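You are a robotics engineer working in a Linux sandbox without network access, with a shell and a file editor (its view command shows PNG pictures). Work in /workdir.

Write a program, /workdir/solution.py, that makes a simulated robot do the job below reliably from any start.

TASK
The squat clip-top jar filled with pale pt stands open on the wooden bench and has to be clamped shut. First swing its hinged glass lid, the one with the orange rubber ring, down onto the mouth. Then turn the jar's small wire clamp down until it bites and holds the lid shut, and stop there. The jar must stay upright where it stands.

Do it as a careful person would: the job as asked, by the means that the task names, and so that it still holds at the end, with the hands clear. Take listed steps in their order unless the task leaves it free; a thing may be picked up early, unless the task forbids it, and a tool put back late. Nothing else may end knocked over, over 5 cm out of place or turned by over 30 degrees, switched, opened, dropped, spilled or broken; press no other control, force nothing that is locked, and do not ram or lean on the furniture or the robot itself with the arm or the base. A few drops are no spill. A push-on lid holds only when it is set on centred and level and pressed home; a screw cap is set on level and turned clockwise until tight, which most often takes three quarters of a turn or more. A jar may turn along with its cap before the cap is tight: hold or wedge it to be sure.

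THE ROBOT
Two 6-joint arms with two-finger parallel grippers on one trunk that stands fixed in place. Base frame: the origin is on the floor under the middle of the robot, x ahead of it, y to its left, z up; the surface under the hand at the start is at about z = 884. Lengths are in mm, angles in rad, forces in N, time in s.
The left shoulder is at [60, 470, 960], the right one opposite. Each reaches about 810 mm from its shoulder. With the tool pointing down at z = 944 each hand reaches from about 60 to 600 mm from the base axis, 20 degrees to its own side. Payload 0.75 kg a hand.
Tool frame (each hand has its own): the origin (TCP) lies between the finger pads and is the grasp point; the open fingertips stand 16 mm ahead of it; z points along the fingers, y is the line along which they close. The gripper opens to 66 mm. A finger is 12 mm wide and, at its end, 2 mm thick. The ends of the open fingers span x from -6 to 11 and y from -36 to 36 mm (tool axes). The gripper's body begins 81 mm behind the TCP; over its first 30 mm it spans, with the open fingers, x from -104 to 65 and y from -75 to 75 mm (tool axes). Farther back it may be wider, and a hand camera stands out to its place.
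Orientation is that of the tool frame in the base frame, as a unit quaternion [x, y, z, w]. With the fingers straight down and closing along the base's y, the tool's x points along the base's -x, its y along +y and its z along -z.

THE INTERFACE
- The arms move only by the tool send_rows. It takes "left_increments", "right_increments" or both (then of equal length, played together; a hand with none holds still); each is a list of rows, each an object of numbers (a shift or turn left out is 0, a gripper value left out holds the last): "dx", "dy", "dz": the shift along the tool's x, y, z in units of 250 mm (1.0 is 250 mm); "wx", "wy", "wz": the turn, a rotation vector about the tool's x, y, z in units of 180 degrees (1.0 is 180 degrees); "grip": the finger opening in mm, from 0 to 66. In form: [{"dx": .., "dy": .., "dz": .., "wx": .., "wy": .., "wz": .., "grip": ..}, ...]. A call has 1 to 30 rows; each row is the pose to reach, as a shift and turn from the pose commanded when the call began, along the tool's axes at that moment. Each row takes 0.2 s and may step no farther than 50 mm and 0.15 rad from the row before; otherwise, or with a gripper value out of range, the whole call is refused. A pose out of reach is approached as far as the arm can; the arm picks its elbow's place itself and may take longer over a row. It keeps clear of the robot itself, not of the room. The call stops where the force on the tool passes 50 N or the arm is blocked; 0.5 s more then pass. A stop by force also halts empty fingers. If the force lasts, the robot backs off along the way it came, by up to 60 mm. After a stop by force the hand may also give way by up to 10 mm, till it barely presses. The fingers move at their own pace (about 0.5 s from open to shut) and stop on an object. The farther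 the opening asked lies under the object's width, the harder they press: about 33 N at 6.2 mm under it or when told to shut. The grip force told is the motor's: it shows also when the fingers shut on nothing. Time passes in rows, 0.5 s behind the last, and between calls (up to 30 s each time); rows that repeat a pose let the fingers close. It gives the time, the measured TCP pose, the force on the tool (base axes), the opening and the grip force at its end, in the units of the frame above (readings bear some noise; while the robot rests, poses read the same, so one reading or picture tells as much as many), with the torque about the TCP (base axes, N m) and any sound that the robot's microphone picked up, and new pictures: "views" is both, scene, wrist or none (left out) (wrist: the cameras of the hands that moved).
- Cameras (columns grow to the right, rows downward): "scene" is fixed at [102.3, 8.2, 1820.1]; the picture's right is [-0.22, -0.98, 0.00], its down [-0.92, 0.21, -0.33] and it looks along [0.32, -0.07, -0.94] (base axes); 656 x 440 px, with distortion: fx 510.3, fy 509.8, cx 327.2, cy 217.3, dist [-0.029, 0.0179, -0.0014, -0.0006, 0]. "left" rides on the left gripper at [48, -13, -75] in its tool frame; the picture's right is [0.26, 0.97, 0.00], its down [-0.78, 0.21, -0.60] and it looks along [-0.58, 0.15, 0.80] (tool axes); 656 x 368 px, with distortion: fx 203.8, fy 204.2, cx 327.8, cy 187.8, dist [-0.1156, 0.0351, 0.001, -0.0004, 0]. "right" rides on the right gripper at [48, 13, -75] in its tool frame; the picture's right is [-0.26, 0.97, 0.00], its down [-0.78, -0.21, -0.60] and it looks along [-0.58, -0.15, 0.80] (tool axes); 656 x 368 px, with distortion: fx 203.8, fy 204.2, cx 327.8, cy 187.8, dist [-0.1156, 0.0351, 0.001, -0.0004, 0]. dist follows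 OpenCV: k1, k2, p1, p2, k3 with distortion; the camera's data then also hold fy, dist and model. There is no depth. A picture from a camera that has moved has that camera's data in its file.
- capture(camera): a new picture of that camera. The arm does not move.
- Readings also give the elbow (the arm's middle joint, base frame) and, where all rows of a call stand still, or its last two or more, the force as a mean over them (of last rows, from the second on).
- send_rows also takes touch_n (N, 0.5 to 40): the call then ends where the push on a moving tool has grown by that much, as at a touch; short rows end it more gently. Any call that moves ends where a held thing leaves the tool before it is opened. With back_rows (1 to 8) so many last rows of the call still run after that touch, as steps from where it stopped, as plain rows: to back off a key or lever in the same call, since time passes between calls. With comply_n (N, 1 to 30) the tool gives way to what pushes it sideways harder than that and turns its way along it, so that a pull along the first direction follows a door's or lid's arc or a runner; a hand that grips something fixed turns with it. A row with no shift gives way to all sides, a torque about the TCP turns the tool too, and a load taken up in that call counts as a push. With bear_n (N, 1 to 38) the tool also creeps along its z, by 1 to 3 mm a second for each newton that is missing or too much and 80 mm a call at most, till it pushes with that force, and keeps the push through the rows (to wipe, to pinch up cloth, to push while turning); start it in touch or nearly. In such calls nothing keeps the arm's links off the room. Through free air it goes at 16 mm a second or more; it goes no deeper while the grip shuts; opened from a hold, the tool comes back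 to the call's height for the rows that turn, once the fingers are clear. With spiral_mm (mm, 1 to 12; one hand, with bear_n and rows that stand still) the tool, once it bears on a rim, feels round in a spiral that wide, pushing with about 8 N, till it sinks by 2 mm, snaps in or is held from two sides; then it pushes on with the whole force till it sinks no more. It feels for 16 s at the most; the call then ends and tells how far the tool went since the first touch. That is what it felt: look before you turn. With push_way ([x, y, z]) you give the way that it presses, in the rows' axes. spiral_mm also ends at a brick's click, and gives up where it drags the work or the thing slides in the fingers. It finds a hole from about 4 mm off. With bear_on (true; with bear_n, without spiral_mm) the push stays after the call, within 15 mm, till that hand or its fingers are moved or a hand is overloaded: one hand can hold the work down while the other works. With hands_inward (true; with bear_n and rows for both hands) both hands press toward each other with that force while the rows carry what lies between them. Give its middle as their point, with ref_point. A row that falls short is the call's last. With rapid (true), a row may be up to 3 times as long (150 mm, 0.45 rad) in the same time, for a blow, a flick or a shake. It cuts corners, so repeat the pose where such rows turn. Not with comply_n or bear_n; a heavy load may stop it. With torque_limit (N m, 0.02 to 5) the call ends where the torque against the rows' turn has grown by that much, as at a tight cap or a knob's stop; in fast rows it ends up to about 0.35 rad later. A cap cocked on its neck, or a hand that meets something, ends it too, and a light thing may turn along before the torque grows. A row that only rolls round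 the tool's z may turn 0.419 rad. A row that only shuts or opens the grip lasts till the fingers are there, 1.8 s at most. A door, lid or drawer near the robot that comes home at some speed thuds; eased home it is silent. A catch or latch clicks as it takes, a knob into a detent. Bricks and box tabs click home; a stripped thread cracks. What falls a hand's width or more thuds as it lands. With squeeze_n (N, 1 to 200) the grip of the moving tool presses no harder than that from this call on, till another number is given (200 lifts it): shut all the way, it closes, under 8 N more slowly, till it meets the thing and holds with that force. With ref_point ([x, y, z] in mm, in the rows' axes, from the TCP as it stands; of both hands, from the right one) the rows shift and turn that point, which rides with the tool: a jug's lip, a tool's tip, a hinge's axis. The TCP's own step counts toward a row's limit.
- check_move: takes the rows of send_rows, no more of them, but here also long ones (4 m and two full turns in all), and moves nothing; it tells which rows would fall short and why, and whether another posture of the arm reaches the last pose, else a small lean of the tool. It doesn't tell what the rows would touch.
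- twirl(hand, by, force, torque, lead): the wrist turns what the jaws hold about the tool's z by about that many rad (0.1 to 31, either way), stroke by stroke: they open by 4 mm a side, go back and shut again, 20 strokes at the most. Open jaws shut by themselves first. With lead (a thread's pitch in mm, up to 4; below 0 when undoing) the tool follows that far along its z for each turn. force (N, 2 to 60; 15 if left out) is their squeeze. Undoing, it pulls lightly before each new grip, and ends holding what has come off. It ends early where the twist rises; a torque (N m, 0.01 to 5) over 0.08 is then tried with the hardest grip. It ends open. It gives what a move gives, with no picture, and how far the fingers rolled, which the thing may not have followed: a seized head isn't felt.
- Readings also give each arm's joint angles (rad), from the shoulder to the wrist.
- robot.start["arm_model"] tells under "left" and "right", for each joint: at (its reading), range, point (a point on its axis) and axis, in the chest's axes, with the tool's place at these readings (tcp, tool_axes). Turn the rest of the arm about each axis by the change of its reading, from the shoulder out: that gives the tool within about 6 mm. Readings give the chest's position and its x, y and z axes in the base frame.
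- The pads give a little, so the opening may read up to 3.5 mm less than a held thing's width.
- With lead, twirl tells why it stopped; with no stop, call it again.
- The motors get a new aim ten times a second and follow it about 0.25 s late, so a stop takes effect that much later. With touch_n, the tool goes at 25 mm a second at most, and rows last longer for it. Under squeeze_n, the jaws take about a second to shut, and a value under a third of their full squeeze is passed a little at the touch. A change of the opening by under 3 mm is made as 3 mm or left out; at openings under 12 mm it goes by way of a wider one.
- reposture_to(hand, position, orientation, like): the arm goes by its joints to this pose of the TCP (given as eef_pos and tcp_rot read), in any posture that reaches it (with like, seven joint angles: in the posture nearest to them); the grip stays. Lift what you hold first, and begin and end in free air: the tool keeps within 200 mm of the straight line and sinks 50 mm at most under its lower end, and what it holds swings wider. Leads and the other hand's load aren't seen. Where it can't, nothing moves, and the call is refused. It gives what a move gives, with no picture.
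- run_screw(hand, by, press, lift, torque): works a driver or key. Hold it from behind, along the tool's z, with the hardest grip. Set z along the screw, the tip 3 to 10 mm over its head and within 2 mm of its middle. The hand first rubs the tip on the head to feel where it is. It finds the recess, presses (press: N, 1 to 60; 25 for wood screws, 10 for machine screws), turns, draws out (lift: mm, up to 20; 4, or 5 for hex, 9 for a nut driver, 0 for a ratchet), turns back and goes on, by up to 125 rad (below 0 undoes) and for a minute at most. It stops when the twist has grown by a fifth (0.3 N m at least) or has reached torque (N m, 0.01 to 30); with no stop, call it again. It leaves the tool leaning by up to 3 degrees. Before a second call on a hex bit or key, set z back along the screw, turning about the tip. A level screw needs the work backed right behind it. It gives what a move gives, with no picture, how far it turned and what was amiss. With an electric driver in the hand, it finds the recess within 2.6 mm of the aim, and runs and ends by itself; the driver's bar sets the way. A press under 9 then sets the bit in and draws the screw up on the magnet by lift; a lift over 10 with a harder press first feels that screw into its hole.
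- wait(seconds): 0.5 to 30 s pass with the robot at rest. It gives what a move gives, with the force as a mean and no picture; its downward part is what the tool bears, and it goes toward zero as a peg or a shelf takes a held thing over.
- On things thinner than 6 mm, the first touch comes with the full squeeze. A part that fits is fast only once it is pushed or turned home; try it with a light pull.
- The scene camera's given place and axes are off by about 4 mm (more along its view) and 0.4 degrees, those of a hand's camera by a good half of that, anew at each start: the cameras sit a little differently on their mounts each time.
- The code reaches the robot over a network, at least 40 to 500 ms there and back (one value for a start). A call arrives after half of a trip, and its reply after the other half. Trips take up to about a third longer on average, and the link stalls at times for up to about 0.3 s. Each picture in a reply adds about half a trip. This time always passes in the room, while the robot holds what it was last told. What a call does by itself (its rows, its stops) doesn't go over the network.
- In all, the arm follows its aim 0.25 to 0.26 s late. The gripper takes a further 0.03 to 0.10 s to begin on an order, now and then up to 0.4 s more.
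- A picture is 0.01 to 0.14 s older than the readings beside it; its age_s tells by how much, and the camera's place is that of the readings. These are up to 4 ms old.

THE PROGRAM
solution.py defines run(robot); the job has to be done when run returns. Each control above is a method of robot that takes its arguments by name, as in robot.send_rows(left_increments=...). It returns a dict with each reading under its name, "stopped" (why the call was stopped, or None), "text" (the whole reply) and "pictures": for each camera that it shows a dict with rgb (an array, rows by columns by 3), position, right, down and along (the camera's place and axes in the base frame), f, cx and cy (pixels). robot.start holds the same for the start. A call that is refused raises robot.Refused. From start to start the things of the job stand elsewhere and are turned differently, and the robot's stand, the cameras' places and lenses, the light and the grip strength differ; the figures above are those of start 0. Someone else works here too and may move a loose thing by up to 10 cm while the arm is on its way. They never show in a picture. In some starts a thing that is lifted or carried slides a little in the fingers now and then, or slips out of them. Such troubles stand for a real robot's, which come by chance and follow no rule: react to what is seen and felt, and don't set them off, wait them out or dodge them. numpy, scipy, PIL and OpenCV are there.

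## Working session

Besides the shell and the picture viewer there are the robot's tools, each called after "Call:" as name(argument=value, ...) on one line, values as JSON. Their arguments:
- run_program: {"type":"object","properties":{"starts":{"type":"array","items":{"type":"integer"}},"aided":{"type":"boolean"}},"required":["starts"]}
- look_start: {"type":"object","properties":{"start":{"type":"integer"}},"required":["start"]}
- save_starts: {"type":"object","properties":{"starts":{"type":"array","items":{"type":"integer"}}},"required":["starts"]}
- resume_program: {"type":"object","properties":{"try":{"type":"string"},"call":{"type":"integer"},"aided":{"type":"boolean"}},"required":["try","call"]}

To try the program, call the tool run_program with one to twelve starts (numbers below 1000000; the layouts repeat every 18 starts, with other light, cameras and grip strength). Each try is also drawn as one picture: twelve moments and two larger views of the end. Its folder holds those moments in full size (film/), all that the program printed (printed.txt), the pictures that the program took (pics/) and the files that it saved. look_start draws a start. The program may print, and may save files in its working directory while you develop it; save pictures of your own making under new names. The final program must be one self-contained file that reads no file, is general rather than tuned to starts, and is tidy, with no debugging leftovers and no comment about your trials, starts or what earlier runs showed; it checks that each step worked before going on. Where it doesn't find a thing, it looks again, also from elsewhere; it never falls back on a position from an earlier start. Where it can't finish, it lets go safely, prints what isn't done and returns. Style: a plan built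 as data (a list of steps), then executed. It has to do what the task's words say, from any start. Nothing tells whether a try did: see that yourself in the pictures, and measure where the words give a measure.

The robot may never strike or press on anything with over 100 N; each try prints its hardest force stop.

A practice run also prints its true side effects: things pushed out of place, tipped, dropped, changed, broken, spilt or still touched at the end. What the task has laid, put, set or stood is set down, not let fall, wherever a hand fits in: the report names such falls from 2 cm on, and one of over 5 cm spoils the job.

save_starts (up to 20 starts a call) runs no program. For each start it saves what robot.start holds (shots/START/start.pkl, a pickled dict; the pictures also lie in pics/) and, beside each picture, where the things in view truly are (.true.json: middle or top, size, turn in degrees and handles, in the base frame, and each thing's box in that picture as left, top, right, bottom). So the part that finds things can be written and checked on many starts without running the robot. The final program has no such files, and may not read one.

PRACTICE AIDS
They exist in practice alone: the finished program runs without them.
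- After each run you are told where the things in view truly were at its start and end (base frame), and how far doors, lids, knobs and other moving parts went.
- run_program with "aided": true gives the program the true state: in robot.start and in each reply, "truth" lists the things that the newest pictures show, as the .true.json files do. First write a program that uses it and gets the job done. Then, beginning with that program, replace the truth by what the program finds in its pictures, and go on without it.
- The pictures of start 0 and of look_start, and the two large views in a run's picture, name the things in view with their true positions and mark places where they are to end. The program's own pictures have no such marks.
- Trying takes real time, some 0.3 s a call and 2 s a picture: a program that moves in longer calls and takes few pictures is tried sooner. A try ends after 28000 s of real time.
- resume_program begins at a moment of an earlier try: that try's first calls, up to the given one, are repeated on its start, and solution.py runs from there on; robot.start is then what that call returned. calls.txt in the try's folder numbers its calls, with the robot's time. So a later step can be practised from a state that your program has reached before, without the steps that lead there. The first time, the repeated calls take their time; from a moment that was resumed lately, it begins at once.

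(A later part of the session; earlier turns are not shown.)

Call:
run_program(starts=[6,9,10,11], aided=true)

```text
start 6: the program ran to its end; ended at 116 s after 59 calls; force stops 0; side effects: none; picture: runs/016_start6/film.png
truly, at the start (base frame, mm): clip jar lid middle [560.0, -91.0, 1007.0], turned to 125.0 degrees (shut 0.0, open 125.0); clip jar clamp middle [445.0, 11.0, 952.0], turned to 80.0 degrees (shut 0.0, open 80.0); pork pate clip jar middle [497.0, -35.0, 926.0], turned -131.0 degrees; tomato middle [339.0, -505.0, 910.0], turned -131.0 degrees; tomato middle [407.0, -494.0, 912.0], turned -102.0 degrees; crown cap middle [603.0, 81.0, 890.0], turned 176.0 degrees; crown cap middle [605.0, 118.0, 890.0], turned 176.0 degrees; crown cap dish middle [623.0, 98.0, 892.0], turned 176.0 degrees; kernel bowl middle [590.0, -411.0, 906.0], turned 176.0 degrees; tomato middle [467.0, -528.0, 912.0], turned 7.0 degrees
truly, at the end (base frame, mm): clip jar lid middle [500.0, -33.0, 977.0], turned to -0.0 degrees (shut 0.0, open 125.0); clip jar clamp middle [462.0, 2.0, 935.0], turned to -0.0 degrees (shut 0.0, open 80.0); tomato middle [339.0, -505.0, 910.0], turned -131.0 degrees; tomato middle [407.0, -494.0, 912.0], turned -102.0 degrees; tomato middle [338.0, -580.0, 911.0], turned 0.0 degrees; tomato middle [408.0, -563.0, 911.0], turned 166.0 degrees; tomato middle [467.0, -528.0, 912.0], turned 7.0 degrees; tomato middle [387.0, -629.0, 912.0], turned -61.0 degrees; tomato middle [320.0, -648.0, 912.0], turned -180.0 degrees; tomato tray middle [391.0, -629.0, 909.0], turned -94.0 degrees; kernel bowl middle [590.0, -411.0, 906.0], turned 176.0 degrees; tomato middle [461.0, -627.0, 912.0], turned 48.0 degrees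; juice bottle middle [655.0, 366.0, 996.0], turned -168.0 degrees; tomato middle [378.0, -697.0, 912.0], turned 111.0 degrees
truly, parts that move: clip jar lid turns from 0 (shut) to 125 (open) degrees: 125 at the start, -0 to 125 on the way, -0 at the end; clip jar clamp turns from 0 (shut) to 80 (open) degrees: 80 at the start, -0 to 80 on the way, -0 at the end; cherry stoner plunger slides from 0 (shut) to 58 (open) mm: -0 at the start, -0 to -0 on the way, -0 at the end; walnut cracker lever turns from 0 (shut) to 77 (open) degrees: -0 at the start, -0 to -0 on the way, -0 at the end; crown capper ram slides from 0 (shut) to 42 (open) mm: -0 at the start, -0 to -0 on the way, -0 at the end
Done: the lid is shut and the clamp has clicked home.

start 9: the program ran to its end; ended at 279 s after 83 calls; force stops 0; side effects: none; picture: runs/016_start9/film.png
truly, at the start (base frame, mm): clip jar lid middle [300.0, 65.0, 1005.0], turned to 125.0 degrees (shut 0.0, open 125.0); clip jar clamp middle [443.0, 121.0, 950.0], turned to 80.0 degrees (shut 0.0, open 80.0); tomato middle [409.0, -486.0, 908.0], turned 9.0 degrees; tomato middle [396.0, -413.0, 908.0], turned -121.0 degrees; tomato middle [403.0, -557.0, 910.0], turned -170.0 degrees; tomato middle [465.0, -527.0, 910.0], turned -51.0 degrees; tomato middle [475.0, -459.0, 909.0], turned 176.0 degrees; tomato middle [462.0, -391.0, 909.0], turned -92.0 degrees; pork pate clip jar middle [378.0, 96.0, 923.0], turned 111.0 degrees; tomato tray middle [469.0, -526.0, 906.0], turned -84.0 degrees; tomato middle [468.0, -596.0, 909.0], turned 121.0 degrees; tomato middle [527.0, -414.0, 910.0], turned 17.0 degrees; tomato middle [538.0, -512.0, 910.0], turned 58.0 degrees; tomato middle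 [447.0, -661.0, 909.0], turned 121.0 degrees; tomato middle [537.0, -585.0, 911.0], turned -167.0 degrees; crown cap middle [552.0, 246.0, 888.0], turned -174.0 degrees
truly, at the end (base frame, mm): clip jar lid middle [377.0, 95.0, 974.0], turned to -0.0 degrees (shut 0.0, open 125.0); clip jar clamp middle [424.0, 115.0, 932.0], turned to -0.0 degrees (shut 0.0, open 80.0); tomato middle [396.0, -413.0, 908.0], turned -121.0 degrees; tomato middle [462.0, -391.0, 909.0], turned -92.0 degrees; tomato middle [409.0, -486.0, 908.0], turned 9.0 degrees; tomato middle [475.0, -459.0, 909.0], turned 176.0 degrees; tomato middle [403.0, -557.0, 910.0], turned -170.0 degrees; tomato middle [527.0, -414.0, 910.0], turned 17.0 degrees; tomato middle [465.0, -527.0, 910.0], turned -51.0 degrees; pork pate clip jar middle [377.0, 95.0, 923.0], turned 113.0 degrees; juice bottle middle [557.0, 500.0, 993.0], turned -158.0 degrees; tomato tray middle [469.0, -526.0, 906.0], turned -84.0 degrees; tomato middle [538.0, -512.0, 910.0], turned 58.0 degrees; crown cap middle [552.0, 246.0, 888.0], turned -174.0 degrees; tomato middle [468.0, -596.0, 909.0], turned 121.0 degrees; crown cap middle [556.0, 210.0, 888.0], turned -174.0 degrees
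truly, parts that move: clip jar lid turns from 0 (shut) to 125 (open) degrees: 125 at the start, -0 to 125 on the way, -0 at the end; clip jar clamp turns from 0 (shut) to 80 (open) degrees: 80 at the start, -0 to 80 on the way, -0 at the end; cherry stoner plunger slides from 0 (shut) to 58 (open) mm: -0 at the start, -0 to -0 on the way, -0 at the end; walnut cracker lever turns from 0 (shut) to 77 (open) degrees: -0 at the start, -0 to -0 on the way, -0 at the end; crown capper ram slides from 0 (shut) to 42 (open) mm: -0 at the start, -0 to -0 on the way, -0 at the end
Done: the lid is shut and the clamp has clicked home.

start 10: the program ran to its end; ended at 128 s after 61 calls; force stops 0; side effects: none; picture: runs/016_start10/film.png
truly, at the start (base frame, mm): clip jar lid middle [339.0, 66.0, 1011.0], turned to 125.0 degrees (shut 0.0, open 125.0); clip jar clamp middle [461.0, -27.0, 956.0], turned to 80.0 degrees (shut 0.0, open 80.0); pork pate clip jar middle [406.0, 15.0, 930.0], turned 52.0 degrees; tomato middle [349.0, -292.0, 914.0], turned -125.0 degrees; tomato middle [416.0, -274.0, 916.0], turned -95.0 degrees; tomato middle [358.0, -366.0, 915.0], turned 6.0 degrees; tomato middle [425.0, -342.0, 915.0], turned 173.0 degrees; tomato middle [480.0, -301.0, 916.0], turned 13.0 degrees; tomato middle [412.0, -410.0, 916.0], turned -55.0 degrees; kernel bowl middle [588.0, -170.0, 910.0], turned -177.0 degrees; tomato middle [348.0, -436.0, 916.0], turned -173.0 degrees; tomato tray middle [415.0, -409.0, 913.0], turned -87.0 degrees; crown cap middle [545.0, 320.0, 894.0], turned -177.0 degrees
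truly, at the end (base frame, mm): clip jar lid middle [406.0, 12.0, 981.0], turned to -0.0 degrees (shut 0.0, open 125.0); clip jar clamp middle [447.0, -20.0, 939.0], turned to -0.0 degrees (shut 0.0, open 80.0); tomato middle [358.0, -366.0, 915.0], turned 6.0 degrees; tomato middle [349.0, -292.0, 914.0], turned -125.0 degrees; tomato middle [348.0, -436.0, 916.0], turned -173.0 degrees; tomato middle [412.0, -410.0, 916.0], turned -55.0 degrees; tomato middle [425.0, -342.0, 915.0], turned 173.0 degrees; tomato middle [416.0, -274.0, 916.0], turned -95.0 degrees; tomato tray middle [415.0, -409.0, 913.0], turned -87.0 degrees; tomato middle [411.0, -479.0, 916.0], turned 118.0 degrees; tomato middle [480.0, -301.0, 916.0], turned 13.0 degrees; tomato middle [485.0, -399.0, 916.0], turned 55.0 degrees; tomato middle [385.0, -543.0, 915.0], turned 118.0 degrees; tomato middle [479.0, -472.0, 917.0], turned -170.0 degrees; crown cap middle [543.0, 357.0, 894.0], turned -177.0 degrees; crown cap middle [545.0, 320.0, 894.0], turned -177.0 degrees
truly, parts that move: clip jar lid turns from 0 (shut) to 125 (open) degrees: 125 at the start, -0 to 125 on the way, -0 at the end; clip jar clamp turns from 0 (shut) to 80 (open) degrees: 80 at the start, -0 to 80 on the way, -0 at the end; cherry stoner plunger slides from 0 (shut) to 58 (open) mm: -0 at the start, -0 to -0 on the way, -0 at the end; walnut cracker lever turns from 0 (shut) to 77 (open) degrees: -0 at the start, -0 to -0 on the way, -0 at the end; tomato mill crank turns from 0 (shut) to 360 (open) degrees: -0 at the start, -0 to -0 on the way, -0 at the end
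Done: the lid is shut and the clamp has clicked home.

start 11: the program ran to its end; ended at 397 s after 170 calls; force stops 0; side effects: none; picture: runs/016_start11/film.png
truly, at the start (base frame, mm): clip jar lid middle [497.0, -52.0, 1012.0], turned to 125.0 degrees (shut 0.0, open 125.0); clip jar clamp middle [370.0, 35.0, 957.0], turned to 80.0 degrees (shut 0.0, open 80.0); pork pate clip jar middle [427.0, -4.0, 931.0], turned -124.0 degrees; tomato middle [448.0, -262.0, 915.0], turned -127.0 degrees; tomato middle [515.0, -246.0, 917.0], turned -97.0 degrees; tomato middle [454.0, -336.0, 916.0], turned 4.0 degrees; tomato middle [521.0, -315.0, 916.0], turned 171.0 degrees; tomato middle [441.0, -406.0, 917.0], turned -175.0 degrees; tomato middle [578.0, -275.0, 917.0], turned 11.0 degrees; tomato middle [506.0, -382.0, 917.0], turned -57.0 degrees
truly, at the end (base frame, mm): clip jar lid middle [411.0, -11.0, 982.0], turned to -0.0 degrees (shut 0.0, open 125.0); clip jar clamp middle [364.0, 14.0, 940.0], turned to 6.9 degrees (shut 0.0, open 80.0); tomato middle [441.0, -406.0, 917.0], turned -175.0 degrees; tomato middle [454.0, -336.0, 916.0], turned 4.0 degrees; tomato middle [448.0, -262.0, 915.0], turned -127.0 degrees; tomato middle [506.0, -382.0, 917.0], turned -57.0 degrees; tomato middle [521.0, -315.0, 916.0], turned 171.0 degrees; tomato middle [502.0, -451.0, 917.0], turned 116.0 degrees; tomato tray middle [510.0, -381.0, 914.0], turned -89.0 degrees; tomato middle [515.0, -246.0, 917.0], turned -97.0 degrees; tomato middle [475.0, -514.0, 916.0], turned 116.0 degrees; tomato middle [579.0, -374.0, 917.0], turned 53.0 degrees; tomato middle [578.0, -275.0, 917.0], turned 11.0 degrees; tomato middle [571.0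, -447.0, 918.0], turned -172.0 degrees; tomato middle [582.0, -515.0, 916.0], turned 162.0 degrees; pork pate clip jar middle [411.0, -11.0, 931.0], turned -118.0 degrees
truly, parts that move: clip jar lid turns from 0 (shut) to 125 (open) degrees: 125 at the start, -0 to 125 on the way, -0 at the end; clip jar clamp turns from 0 (shut) to 80 (open) degrees: 80 at the start, 5.6 to 80 on the way, 6.9 at the end; tomato mill crank turns from 0 (shut) to 360 (open) degrees: -0 at the start, -0 to -0 on the way, -0 at the end
Letting go, could not reach over the lid: its check failed.
Letting go, could not press the clamp until it bites: its check failed.
Letting go, could not press the clamp until it bites: its check failed.
Letting go, could not reach over the lid: its check failed.
Letting go, could not press the clamp until it bites: its check failed.
Not done: could not press the clamp until it bites: its check failed.
```

```bash
cd /workdir && cat > lg.sh <<'EOF'
#!/bin/bash
# compact log: sightings, step names, and moves inside contact steps
awk '/^[a-z]/{step=$1; print; next} /see/{print; next} /route/{if($3>3)print; next} step~/hold_lid|lower_clamp|press_clamp/ && (/push/ || step=="lower_clamp") {print}' runs/$1/log.txt | sed -e 's/  */ /g; s/ tilt 0 \[\]//; s/lid -0 //; s/\. / /g; s/\.\]/]/g; s/size //' 
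EOF
chmod +x lg.sh; ./lg.sh 016_start11 | head -90
```

```text
find_jar
 see scene 0.85 0.92 0.89 0.60 0.82 [425 -0 973] yaw -124 lid 125 clamp 76 1.007 [ 0 0 -1] [-0.1 0 -0 ]
reach_behind_lid
 see scene 0.85 0.92 0.90 0.60 0.82 [425 -0 973] yaw -124 lid 125 clamp 75 1.007 [-0 -0 -0] [-0.1 0 -0 ]
 see left 0.67 0.92 0.44 0.46 0.37 [426 -4 972] yaw -125 lid 127 clamp 78 1.007 [-2 6 2] [-1.7 2 3 ]
 see scene 0.85 0.93 0.89 0.60 0.82 [425 -1 972] yaw -124 lid 125 clamp 77 1.007 [ 0 -0 -0] [-0.1 0 -0 ]
 see left 0.63 0.87 0.44 0.44 0.32 [426 -4 971] yaw -125 lid 126 clamp 81 1.006 [-3 6 2] [-1.7 1.9 3 ]
swing_lid
 see scene 0.64 0.68 0.48 0.44 0.82 [428 2 969] yaw -125 lid 2 clamp 80 1.005 [-0 -0 2] [ 0 -0.2 -0 ]
 see left 0.53 0.65 0.28 0.61 0.36 [430 -1 968] yaw -125 clamp 80 1.005 [-2 5 3] [-0.2 1.3 2.6]
face_jar
 see scene 0.56 0.67 0.47 0.47 0.43 [429 2 966] yaw -135 lid 1 clamp 85 1.004 [ 0 -0 1] [-0 -0.2 0.1]
 see right 0.59 0.75 0.18 0.64 0.47 [412 13 968] yaw -135 clamp 67 1.005 [ 2 -2 -0] [3.6 5.2 3.4]
reach_over_lid
 see scene 0.45 0.49 0.46 0.43 0.35 [424 6 967] yaw -137 clamp 66 1.004 [-1 0 1] [0.2 0.1 0 ]
 see left 0.60 0.60 0.32 0.58 0.84 [423 -13 969] yaw -130 lid 0 clamp 81 1.004 [-1 3 -2] [-1.3 0.8 -1.8]
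find_jar
 see scene 0.64 0.67 0.48 0.44 0.82 [427 -0 968] yaw -125 lid 2 clamp 80 1.004 [-0 -1 1] [-0.1 -0.1 -0 ]
face_jar
 see scene 0.56 0.67 0.48 0.43 0.46 [428 3 966] yaw -124 lid 2 clamp 76 1.003 [-0 -0 2] [ 0.1 -0.1 -0 ]
 see right 0.65 0.73 0.21 0.65 0.80 [427 6 967] yaw -124 lid 0 clamp 79 1.003 [ 1 -5 -2] [ 4 5.4 -4.3]
reach_over_lid
 see scene 0.46 0.49 0.36 0.41 0.48 [428 5 965] yaw -124 clamp 77 1.002 [-0 0 2] [ 0.2 -0.1 0 ]
 see left 0.59 0.59 0.30 0.57 0.82 [429 -8 968] yaw -126 lid 0 clamp 82 1.003 [-0 2 -2] [-1 0.9 1.7]
hold_lid
 51 r7 tip[5,-17,25] miss[2,-4,5] f[-2,-8,22] push[0,0,-14] | clamp 79.9 jar [427, -4, 931] yaw -124
 52 r4 tip[6,-19,25] miss[1,-2,0] f[0,9,19] push[0,0,-18] | clamp 79.9 jar [427, -4, 931] yaw -124
lower_clamp
 see scene 0.46 0.44 0.47 0.46 0.49 [427 2 967] yaw -125 lid 1 clamp 80 1.002 [ 0 -1 0] [ 0.1 -0.1 -0 ]
 see left 0.58 0.56 0.33 0.60 0.78 [428 -11 968] yaw -127 clamp 80 1.003 [ 0 0 -1] [-1.2 0.9 0.7]
 55 l4 tip[90,-8,78] miss[1,2,0] f[15,-6,-7] | clamp 79.9 jar [427, -4, 931] yaw -124
 56 l4 tip[82,1,12] miss[0,1,-1] f[-4,0,8] | clamp 79.9 jar [427, -4, 931] yaw -124
 57 l13 tip[78,1,-18] miss[1,1,-1] f[-3,1,8] | clamp 60.8 jar [427, -4, 931] yaw -124
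 58 l9 tip[75,2,-34] miss[1,2,1] f[-4,3,7] | clamp 31.9 jar [427, -4, 931] yaw -124
 59 l5 tip[66,2,-41] miss[-3,2,3] f[12,-4,2] | clamp 6.9 jar [427, -4, 931] yaw -124
 60 l3 tip[65,2,-48] miss[1,2,0] f[17,-3,1] | clamp 6.3 jar [427, -4, 931] yaw -124
press_clamp
 61 l5 tip[64,3,-48] miss[1,2,-1] f[18,-6,1] push[-5,0,0] r5 tip[10,-22,24] miss[4,-2,0] f[-2,-1,22] push[2,0,-18] | clamp 6.1 jar [428, -5, 931] yaw -124
 62 l5 tip[63,1,-48] miss[1,1,-1] f[21,-6,-1] push[-8,0,0] r5 tip[11,-22,24] miss[4,-2,0] f[2,17,18] push[2,0,-20] | clamp 5.9 jar [429, -6, 931] yaw -123
 63 l5 tip[59,0,-45] miss[-1,0,2] f[1,2,4] push[-13,0,0] r5 tip[13,-22,24] miss[6,-2,0] f[-2,-3,28] push[4,0,-22] | clamp 6.1 jar [432, -8, 931] yaw -122
 64 l5 tip[56,1,-44] miss[-1,1,3] f[10,0,5] push[-19,0,0] r5 tip[15,-23,24] miss[9,-2,0] f[-1,-2,28] push[7,0,-26] | clamp 5.9 jar [434, -10, 931] yaw -122
 65 l5 tip[51,0,-43] miss[-3,0,5] f[12,0,5] push[-25,0,0] r5 tip[21,-22,24] miss[14,-2,0] f[1,8,27] push[10,0,-28] | clamp 5.8 jar [438, -12, 931] yaw -121
 66 l5 tip[42,-1,-37] miss[-7,-1,10] f[23,-5,1] push[-31,0,0] r5 tip[25,-22,23] miss[18,-1,-1] f[0,4,30] push[12,0,-31] | clamp 6 jar [446, -17, 931] yaw -119
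 67 l5 tip[32,0,-35] miss[-8,0,13] f[23,-4,4] push[-37,0,0] r5 tip[22,-22,21] miss[15,-1,-3] f[-6,-5,33] push[16,0,-31] | clamp 5.6 jar [453, -23, 931] yaw -118
 68 l7 tip[35,0,-42] miss[-5,0,6] f[3,-1,3] r7 tip[18,-22,20] miss[11,-1,-3] f[2,0,19] push[0,0,-16] | clamp 6.9 jar [456, -25, 931] yaw -118
find_jar
 see scene 0.59 0.66 0.57 0.52 0.47 [454 -19 968] yaw -118 lid 1 clamp 11 1.002 [-2 1 1] [0.2 0.1 0 ]
 see scene 0.63 0.65 0.57 0.54 0.70 [460 -21 967] yaw 78 lid -2 clamp 27 0.997 [0 0 0] [ 0 -0.1 0 ]
face_jar
 see scene 0.63 0.65 0.57 0.55 0.70 [459 -21 967] yaw 78 lid -2 clamp 27 0.997 [ 0 -0 -0] [ 0 -0.1 -0 ]
 see left 0.59 0.75 0.24 0.61 0.41 [459 -25 969] yaw 79 lid 1 clamp 16 0.996 [ 1 7 -2] [-1 1.8 0.7]
reach_over_lid
 see scene 0.51 0.49 0.43 0.40 0.67 [458 -23 968] yaw 78 lid -1 clamp 26 0.996 [ 0 -0 0] [-0.1 -0.1 -0 ]
 see right 0.56 0.70 0.31 0.65 0.34 [448 -14 969] yaw 83 clamp 42 0.996 [ 1 -1 0] [ 3.9 4.7 -2.5]
hold_lid
 90 l7 tip[6,-14,24] miss[1,-2,4] f[-6,5,14] push[0,0,-14] | clamp 6.9 jar [459, -28, 931] yaw -118
 91 l4 tip[7,-15,24] miss[1,-1,0] f[-1,0,17] push[0,0,-18] | clamp 6.9 jar [459, -28, 931] yaw -118
lower_clamp
 see scene 0.49 0.44 0.55 0.38 0.68 [457 -21 969] yaw 79 lid -1 clamp 27 0.996 [-1 0 -0] [-0 -0 0.1]
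 see right 0.57 0.71 0.31 0.65 0.36 [446 -13 968] yaw 87 lid 0 clamp 42 0.996 [ 0 -0 1] [ 3.6 4.6 -2 ]
 94 r4 tip[33,-79,73] miss[-1,0,-1] f[-16,-8,-4] | clamp 6.9 jar [459, -28, 931] yaw -118
 95 r7 tip[81,2,14] miss[-1,-1,-3] f[-13,-10,-1] | clamp 6.9 jar [459, -28, 931] yaw -118
 96 r13 tip[79,4,-18] miss[1,1,-4] f[7,5,6] | clamp 6.9 jar [459, -28, 931] yaw -118
 97 r7 tip[77,4,-31] miss[0,1,-2] f[17,12,-1] | clamp 6.9 jar [459, -28, 931] yaw -118
 98 r5 tip[71,3,-45] miss[0,0,-6] f[28,19,-1] | clamp 6.9 jar [459, -28, 931] yaw -118
 99 r3 tip[67,3,-45] miss[-1,0,-3] f[28,19,-2] | clamp 6.9 jar [459, -28, 931] yaw -118
press_clamp
 100 l5 tip[7,-16,24] miss[0,-1,0] f[-6,4,18] push[2,0,-18] r5 tip[62,4,-45] miss[-2,1,-3] f[22,14,-3] push[-5,0,0] | clamp 6.9 jar [459, -28, 931] yaw -118
 101 l5 tip[8,-17,25] miss[0,-1,0] f[-3,4,20] push[4,0,-20] r5 tip[59,1,-46] miss[-1,-2,-4] f[30,17,-3] push[-8,0,0] | clamp 6.9 jar [457, -27, 931] yaw -118
 102 l5 tip[11,-14,24] miss[4,1,-1] f[-2,1,23] push[6,0,-22] r5 tip[49,4,-48] miss[-8,1,-6] f[22,11,-5] push[-13,0,0] | clamp 6.9 jar [449, -24, 931] yaw -118
 103 l5 tip[12,-14,24] miss[5,1,0] f[-2,3,26] push[7,0,-26] r5 tip[37,7,-48] miss[-10,4,-5] f[18,8,-6] push[-19,0,0] | clamp 6.9 jar [438, -19, 931] yaw -119
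 104 l7 tip[8,-18,25] miss[1,-2,0] f[7,-6,19] push[0,0,-13] r7 tip[42,4,-45] miss[-5,1,-2] f[3,2,-7] | clamp 6.9 jar [438, -19, 931] yaw -119
find_jar
 see scene 0.57 0.65 0.52 0.47 0.47 [441 -12 967] yaw 89 lid -1 clamp 9 0.996 [ 0 -0 1] [ 0 -0.2 -0 ]
 see scene 0.58 0.59 0.57 0.43 0.67 [444 -13 957] yaw -123 lid -12 clamp 1 0.976 [0 0 2] [-0 -0.1 0 ]
 see left 0.61 0.68 0.25 0.57 0.73 [439 -23 967] yaw 88 lid 1 clamp 35 0.996 [1 1 2] [0.7 0.1 0.5]
 see left 0.62 0.69 0.25 0.58 0.76 [437 -26 966] yaw 91 lid 1 clamp 35 0.999 [0 0 1] [0.3 0.4 0.1]
 see scene 0.57 0.66 0.53 0.48 0.47 [440 -12 967] yaw 89 lid -1 clamp 10 0.996 [ 0 -0 1] [ 0 -0.2 -0 ]
 see scene 0.58 0.59 0.57 0.43 0.67 [444 -13 957] yaw -123 lid -11 clamp 1 0.975 [0 0 2] [-0 -0.1 0 ]
face_jar
 see scene 0.48 0.68 0.48 0.44 0.01 [439 -15 964] yaw 91 clamp 35 0.998 [-0 -1 1] [-0.1 -0.1 -0 ]
 see left 0.63 0.76 0.28 0.62 0.56 [436 -25 967] yaw 92 lid 0 clamp 30 0.999 [ 0 -0 -3] [-1.1 1.9 -0.3]
reach_over_lid
 see scene 0.40 0.38 0.46 0.30 0.50 [437 -15 967] yaw 93 lid -1 clamp 16 0.999 [-0 -1 -0] [-0.2 -0.1 -0 ]
 see right 0.51 0.68 0.34 0.64 0.15 [419 -8 966] yaw 87 lid 1 clamp 21 0.998 [ 2 -2 2] [3 3.4 1.4]
find_jar
 see scene 0.57 0.66 0.55 0.46 0.43 [436 -11 965] yaw 89 lid -1 clamp 9 0.998 [-1 0 1] [0.1 0 0 ]
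 see scene 0.58 0.60 0.57 0.42 0.66 [444 -13 957] yaw -123 lid -12 clamp 1 0.975 [0 0 2] [-0 -0.1 0 ]
 see left 0.65 0.71 0.36 0.60 0.76 [425 -20 967] yaw 80 lid -2 clamp 35 0.998 [-1 1 -1] [0.7 3.5 0.5]
 see scene 0.57 0.65 0.54 0.47 0.44 [436 -11 965] yaw 89 lid -1 clamp 9 0.998 [-1 0 1] [0.1 0 0 ]
```

```bash
cd /workdir && ls && ls runs | tail -20 && cat src/a_head.py src/b_jar.py src/c_see.py
```

```text
aided.py
base.py
calib.py
cam.py
data.py
dbg.py
exp.py
fit0.py
lg.sh
mock.py
off.pkl
pics
plog.py
runs
see.py
sheet.py
shots
solution.py
src
start0
t1.py
t2.py
t3.py
t4.py
t5.py
t6.py
tr.py
tri.py
010_start8
011_start5
012_start5
013_start2
013_start3
013_start4
013_start5
013_start6
013_start7
014_start2
014_start3
014_start4
014_start5
014_start6
014_start7
015_start4
016_start10
016_start11
016_start6
016_start9
"""Shut a clip-top jar with two arms.

One hand swings the glass lid over until it settles on the mouth.  Then one hand holds the
lid down, which also keeps the jar in place, while the other turns the wire clamp down until
it clicks.  Lengths are in mm, angles in rad and forces in N.
"""
import itertools
from dataclasses import dataclass, replace
from functools import cached_property

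import cv2
import numpy as np
from scipy import ndimage
from scipy.spatial.transform import Rotation

X, Y, UP = np.eye(3)
SIDES = ("left", "right")


class Trouble(Exception):
    """A step did not have the effect that it should have."""


def turn(axis, angle):
    """Rotation matrices about one axis, for an angle or an array of angles."""
    k = np.cross(np.eye(3), axis / np.linalg.norm(axis))
    angle = np.asarray(angle, float)[..., None, None]
    return np.eye(3) + np.sin(angle) * k + (1 - np.cos(angle)) * (k @ k)


def apply(rot, vector):
    return (rot @ np.asarray(vector)[..., None])[..., 0]


def back(rot):
    return np.swapaxes(rot, -1, -2)


def length(vector):
    return np.linalg.norm(vector, axis=-1)


def angle_about(axis, a, b):
    """The turn about the axis that takes direction a towards direction b."""
    return np.arctan2(np.cross(a, b) @ axis, np.sum(a * b, -1) - (a @ axis) * (b @ axis))


# ---------------------------------------------------------------------------- the jar
# Jar frame: origin in the middle of the mouth, x from the hinge to the clamp, z up.

JAR_RADIUS, JAR_HEIGHT, LID_TOP = 45.0, 85.0, 16.0
HINGE, PIVOT = np.array([-50.0, 0, 2]), np.array([50.0, 0, -14])
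LID_OPEN, CLAMP_OPEN = np.radians(125), np.radians(80)
LEVER_MIDDLE, LEVER_HALF = np.array([52.0, 0, -33.5]), np.array([2.0, 10, 19.5])
CLUTTER_HEIGHT = 55.0


def cylinder_gap(points, radius, low, high):
    side = length(points[..., :2]) - radius
    end = np.abs(points[..., 2] - (low + high) / 2) - (high - low) / 2
    return np.where((side > 0) & (end > 0), np.hypot(side, end), np.maximum(side, end))


@dataclass(frozen=True)
class Jar:
    """Where the jar stands and how far its lid and its clamp are open."""
    mouth: np.ndarray
    yaw: float
    lid: float = LID_OPEN
    clamp: float = CLAMP_OPEN
    size: float = 1.0

    def frame(self, part):
        """Origin and axes of "body", "lid" or "clamp"; all three agree on a shut jar."""
        pivot, angle = {"body": (HINGE, 0), "lid": (HINGE, self.lid), "clamp": (PIVOT, self.clamp)}[part]
        stand, swing = turn(UP, self.yaw), turn(-Y, angle)
        return self.mouth + self.size * stand @ (pivot - swing @ pivot), stand @ swing

    def place(self, part, points):
        origin, axes = self.frame(part)
        return origin + self.size * np.asarray(points, float) @ axes.T

    def local(self, part, points):
        origin, axes = self.frame(part)
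        return (points - origin) @ axes / self.size

    def gap(self, points, parts=("body", "lid", "clamp")):
        """Distance from each point to the nearest of the parts."""
        shapes = {
            "body": lambda p: cylinder_gap(p, JAR_RADIUS, -JAR_HEIGHT, 0),
            "lid": lambda p: cylinder_gap(p, JAR_RADIUS + 2, 0, LID_TOP),
            "clamp": lambda p: length(np.maximum(np.abs(p - LEVER_MIDDLE) - LEVER_HALF, 0)),
        }
        return self.size * np.min([shapes[part](self.local(part, points)) for part in parts], axis=0)

    @property
    def front(self):
        return turn(UP, self.yaw) @ X

    @property
    def is_open(self):
        return self.lid > 0.3

    @property
    def bench(self):
        return self.mouth[2] - self.size * JAR_HEIGHT


# ---------------------------------------------------------------------------- seeing the jar

def circle(radius, height, count):
    angles = np.linspace(0, 2 * np.pi, count + 1)
    return np.stack([radius * np.cos(angles), radius * np.sin(angles), np.full(count + 1, height)], -1)


def disc(width):
    return cv2.getStructuringElement(cv2.MORPH_ELLIPSE, (int(width) | 1,) * 2)


def sample(image, pixels):
    return ndimage.map_coordinates(image, [pixels[..., 1], pixels[..., 0]], order=1, cval=np.nan)


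def bent_wire(corners, count):
    return np.vstack([np.linspace(a, b, count, endpoint=False) for a, b in zip(corners, corners[1:])] + [corners[-1]])


RING_INNER, RING_OUTER, RING_HEIGHT, RING_THICKNESS = 33.0, 44.0, 1.0, 3.0
RING_MARKS = circle((RING_INNER + RING_OUTER) / 2, RING_HEIGHT, 12)[1:]
LEVER_WIRE = bent_wire(PIVOT + [[0.5, -10.3, 0], [2.3, -8.2, -38.2], [2.3, 8.2, -38.2], [0.5, 10.3, 0]], 10)
# Lines that show in pictures: name, the part that carries the line, and its points.
LINES = [("ring", "lid", circle(RING_OUTER, RING_HEIGHT, 48)),
         ("ring", "lid", circle(RING_INNER, RING_HEIGHT, 36)[::-1]),
         ("pate", "body", circle(41, -24, 36)),
         ("neck", "body", circle(41.8, -13.5, 40)),
         ("neck", "lid", circle(40, 9.8, 24)),
         ("lever", "clamp", LEVER_WIRE)]
LINE_NAMES = np.array([name for name, _, points in LINES for _ in points[1:]])


class Picture:
    """A picture and its camera, whose place is only known within `doubt` (mm, rad about `swivel`)."""

    def __init__(self, data, doubt=(4, 0.007), swivel=None):
        self.data, self.position = data, np.array(data["position"], float)
        self.axes = Rotation.from_matrix(np.transpose([data["right"], data["down"], data["along"]])).as_matrix()
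        self.doubt, self.swivel = np.repeat(doubt, 3), self.position if swivel is None else swivel
        colour = np.log(cv2.GaussianBlur(np.float32(data["rgb"]), (0, 0), 0.7) + 12)
        self.light, self.red = colour.mean(-1), colour @ np.float32([1, -0.75, -0.25])

    def project(self, points):
        local = (points - self.position) @ self.axes
        x, y = np.moveaxis(local[..., :2] / np.maximum(local[..., 2:], 1), -1, 0)
        k1, k2, p1, p2, k3 = self.data.get("dist", np.zeros(5))
        r = np.minimum(x * x + y * y, 5)
        gain = 1 + r * (k1 + r * (k2 + r * k3))
        column = self.data["f"] * (x * gain + 2 * p1 * x * y + p2 * (r + 2 * x * x))
        row = self.data.get("fy", self.data["f"]) * (y * gain + 2 * p2 * x * y + p1 * (r + 2 * y * y))
        return np.stack([column + self.data["cx"], row + self.data["cy"]], -1)

    def focus(self, point):
        """Bring out what is as narrow as the ring or the wire would be at that point."""
        self.scale = self.data["f"] / max((point - self.position) @ self.axes[:, 2], 100)
        speck, patch = disc(5 * self.scale + 3), disc(26 * self.scale + 2)
        ground = cv2.morphologyEx(cv2.morphologyEx(self.red, cv2.MORPH_CLOSE, speck), cv2.MORPH_OPEN, patch)
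        self.rubber = np.maximum(self.red - ground, 0)
        self.steel = sum(cv2.morphologyEx(self.light, kind, disc(3 * self.scale + 3))
                         for kind in (cv2.MORPH_TOPHAT, cv2.MORPH_BLACKHAT))

    def votes(self, jars, shifts):
        """A rough match of the ring and the lever with the picture, for each jar and each shift of it."""
        total = 0
        for weight, image, part, points in ((1.0, self.rubber, "lid", RING_MARKS),
                                            (0.4, self.steel, "clamp", LEVER_WIRE[4::4])):
            near, wide = (cv2.GaussianBlur(np.minimum(4 * image, 1), (0, 0), mm * self.scale) for mm in (2, 10))
            seen = [sample(near - wide, self.project(shifts[:, None] + jar.place(part, points))) for jar in jars]
            total = total + weight * np.nan_to_num(seen).mean(-1)
        return total


@dataclass(frozen=True)
class Sighting:
    """The jar as fitted to one picture, with the error of that picture's camera (shift, turn)."""
    picture: Picture
    jar: Jar
    error: np.ndarray

    def changed(self, by):
        jar = self.jar
        state = np.array([jar.yaw, jar.lid, jar.clamp, jar.size]) + by[3:7]
        return Sighting(self.picture, Jar(jar.mouth + by[:3], *state), self.error + by[7:])

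    def truly(self, point):
        """Where a point that rides with the camera truly is."""
        swivel = self.picture.swivel
        return swivel + self.error[:3] + Rotation.from_rotvec(self.error[3:]).apply(point - swivel)

    def pixels(self, lift=0.0):
        """The two ends of each piece of the lines in the picture."""
        lines = [self.jar.place(part, points + lift * UP) for _, part, points in LINES]
        ends = np.concatenate([np.stack([line[:-1], line[1:]]) for line in lines], 1)
        swivel, rot = self.picture.swivel, Rotation.from_rotvec(self.error[3:]).as_matrix()
        return self.picture.project((ends - swivel - self.error[:3]) @ rot + swivel)

    def probe(self, reach):
        """For each piece: its normal, how far along that the picture shows it, and how clearly."""
        picture, (start, end) = self.picture, self.pixels()
        normal = (end - start)[:, ::-1] * [1, -1] / np.maximum(length(end - start), 1e-6)[:, None]
        steps = np.linspace(-reach, reach, 25)
        at = lambda image, by: sample(image, (start + end)[:, None] / 2 + (steps + by)[..., None] * normal[:, None])
        face = np.sign(self.jar.local("lid", picture.position)[2] - RING_HEIGHT)
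        rim = np.abs(np.sum((self.pixels(RING_THICKNESS / 2)[0] - start) * normal, -1))[:, None]
        width = 1.2 + picture.scale
        ring = (at(picture.rubber, face * (1.2 - rim)) - at(picture.rubber, face * (-1.2 - rim))) / 0.15
        pate = (at(picture.light - picture.red, 1.2) - at(picture.light - picture.red, -1.2)) / 0.3
        slopes = [at(picture.light, 0) - at(picture.light, side) for side in (-width, width)]
        wire = np.maximum(np.min(slopes, 0), -0.8 * np.max(slopes, 0)) / 0.12
        names = LINE_NAMES[:, None]
        answer = np.nan_to_num(np.select([names == "ring", names == "pate"], [ring, pate], wire))
        best = np.argmax(answer * (1 - 0.5 * (steps / reach) ** 2), 1)
        return normal, steps[best], np.clip(answer[np.arange(len(best)), best], 0, 1)

    def support(self):
        """How well the picture bears out each kind of line, from 0 to 1."""
        tolerance = 0.6 + 0.7 * self.picture.scale
        _, miss, clear = self.probe(3 * tolerance)
        agreement = clear * np.exp(-0.5 * (miss / tolerance) ** 2)
        return {name: agreement[LINE_NAMES == name].mean() for name, _, _ in LINES}

    @cached_property
    def score(self):
        support = self.support()
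        return 0.5 * support["ring"] + 0.15 * (support["pate"] + support["neck"]) + 0.2 * support["lever"]

    def fitted(self, first, doubt):
        """Starting from the change `first`, pull the lines onto the picture."""
        change, doubt = first, np.r_[doubt, self.picture.doubt]
        for reach in (7, 5, 4, 3, 2, 2):
            now = self.changed(change)
            normal, miss, clear = now.probe(1.5 + reach * self.picture.scale)
            middle = now.pixels().mean(0)
            slope = np.transpose([np.sum((now.changed(nudge).pixels().mean(0) - middle) * normal, -1) / 0.001
                                  for nudge in 0.001 * np.diag(doubt)])
            step, noise = np.zeros(len(doubt)), 0.5 + 0.25 * reach * self.picture.scale
            for widen in (3, 1.5, 1, 1):
                weight = 0.5 * clear ** 2 / (noise ** 2 + ((miss - slope @ step) / widen) ** 2)
                step = np.linalg.solve(slope.T * weight @ slope + np.eye(len(doubt)),
                                       slope.T * weight @ miss - change / doubt)
            change = change + step * doubt
        return self.changed(change)


def find(picture, guesses, doubt, tries):
    """The best sighting within three doubts (x, y, z, yaw, lid, clamp, size) of any of the guesses."""
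    picture.focus(guesses[0].mouth)
    xs, ys = (np.arange(-half, half, 5) for half in 3 * np.hypot(doubt[:2], 10))
    shifts = np.stack(np.meshgrid(xs, ys, 0), -1).reshape(-1, 3)
    half = min(3 * doubt[3] + 0.1, np.pi)
    turns = np.arange(-half, half, 0.12)
    sightings = []
    for guess in guesses:
        votes = picture.votes([replace(guess, yaw=guess.yaw + by) for by in turns], shifts)
        for _ in range(tries):
            i, j = np.unravel_index(votes.argmax(), votes.shape)
            first = np.r_[shifts[j], turns[i], np.zeros(9)]
            sightings.append(Sighting(picture, guess, np.zeros(6)).fitted(first, doubt))
            votes[np.ix_(np.cos(turns - turns[i]) > 0.98, length(shifts - shifts[j]) < 25)] = -np.inf
    return max(sightings, key=lambda sighting: sighting.score)
```

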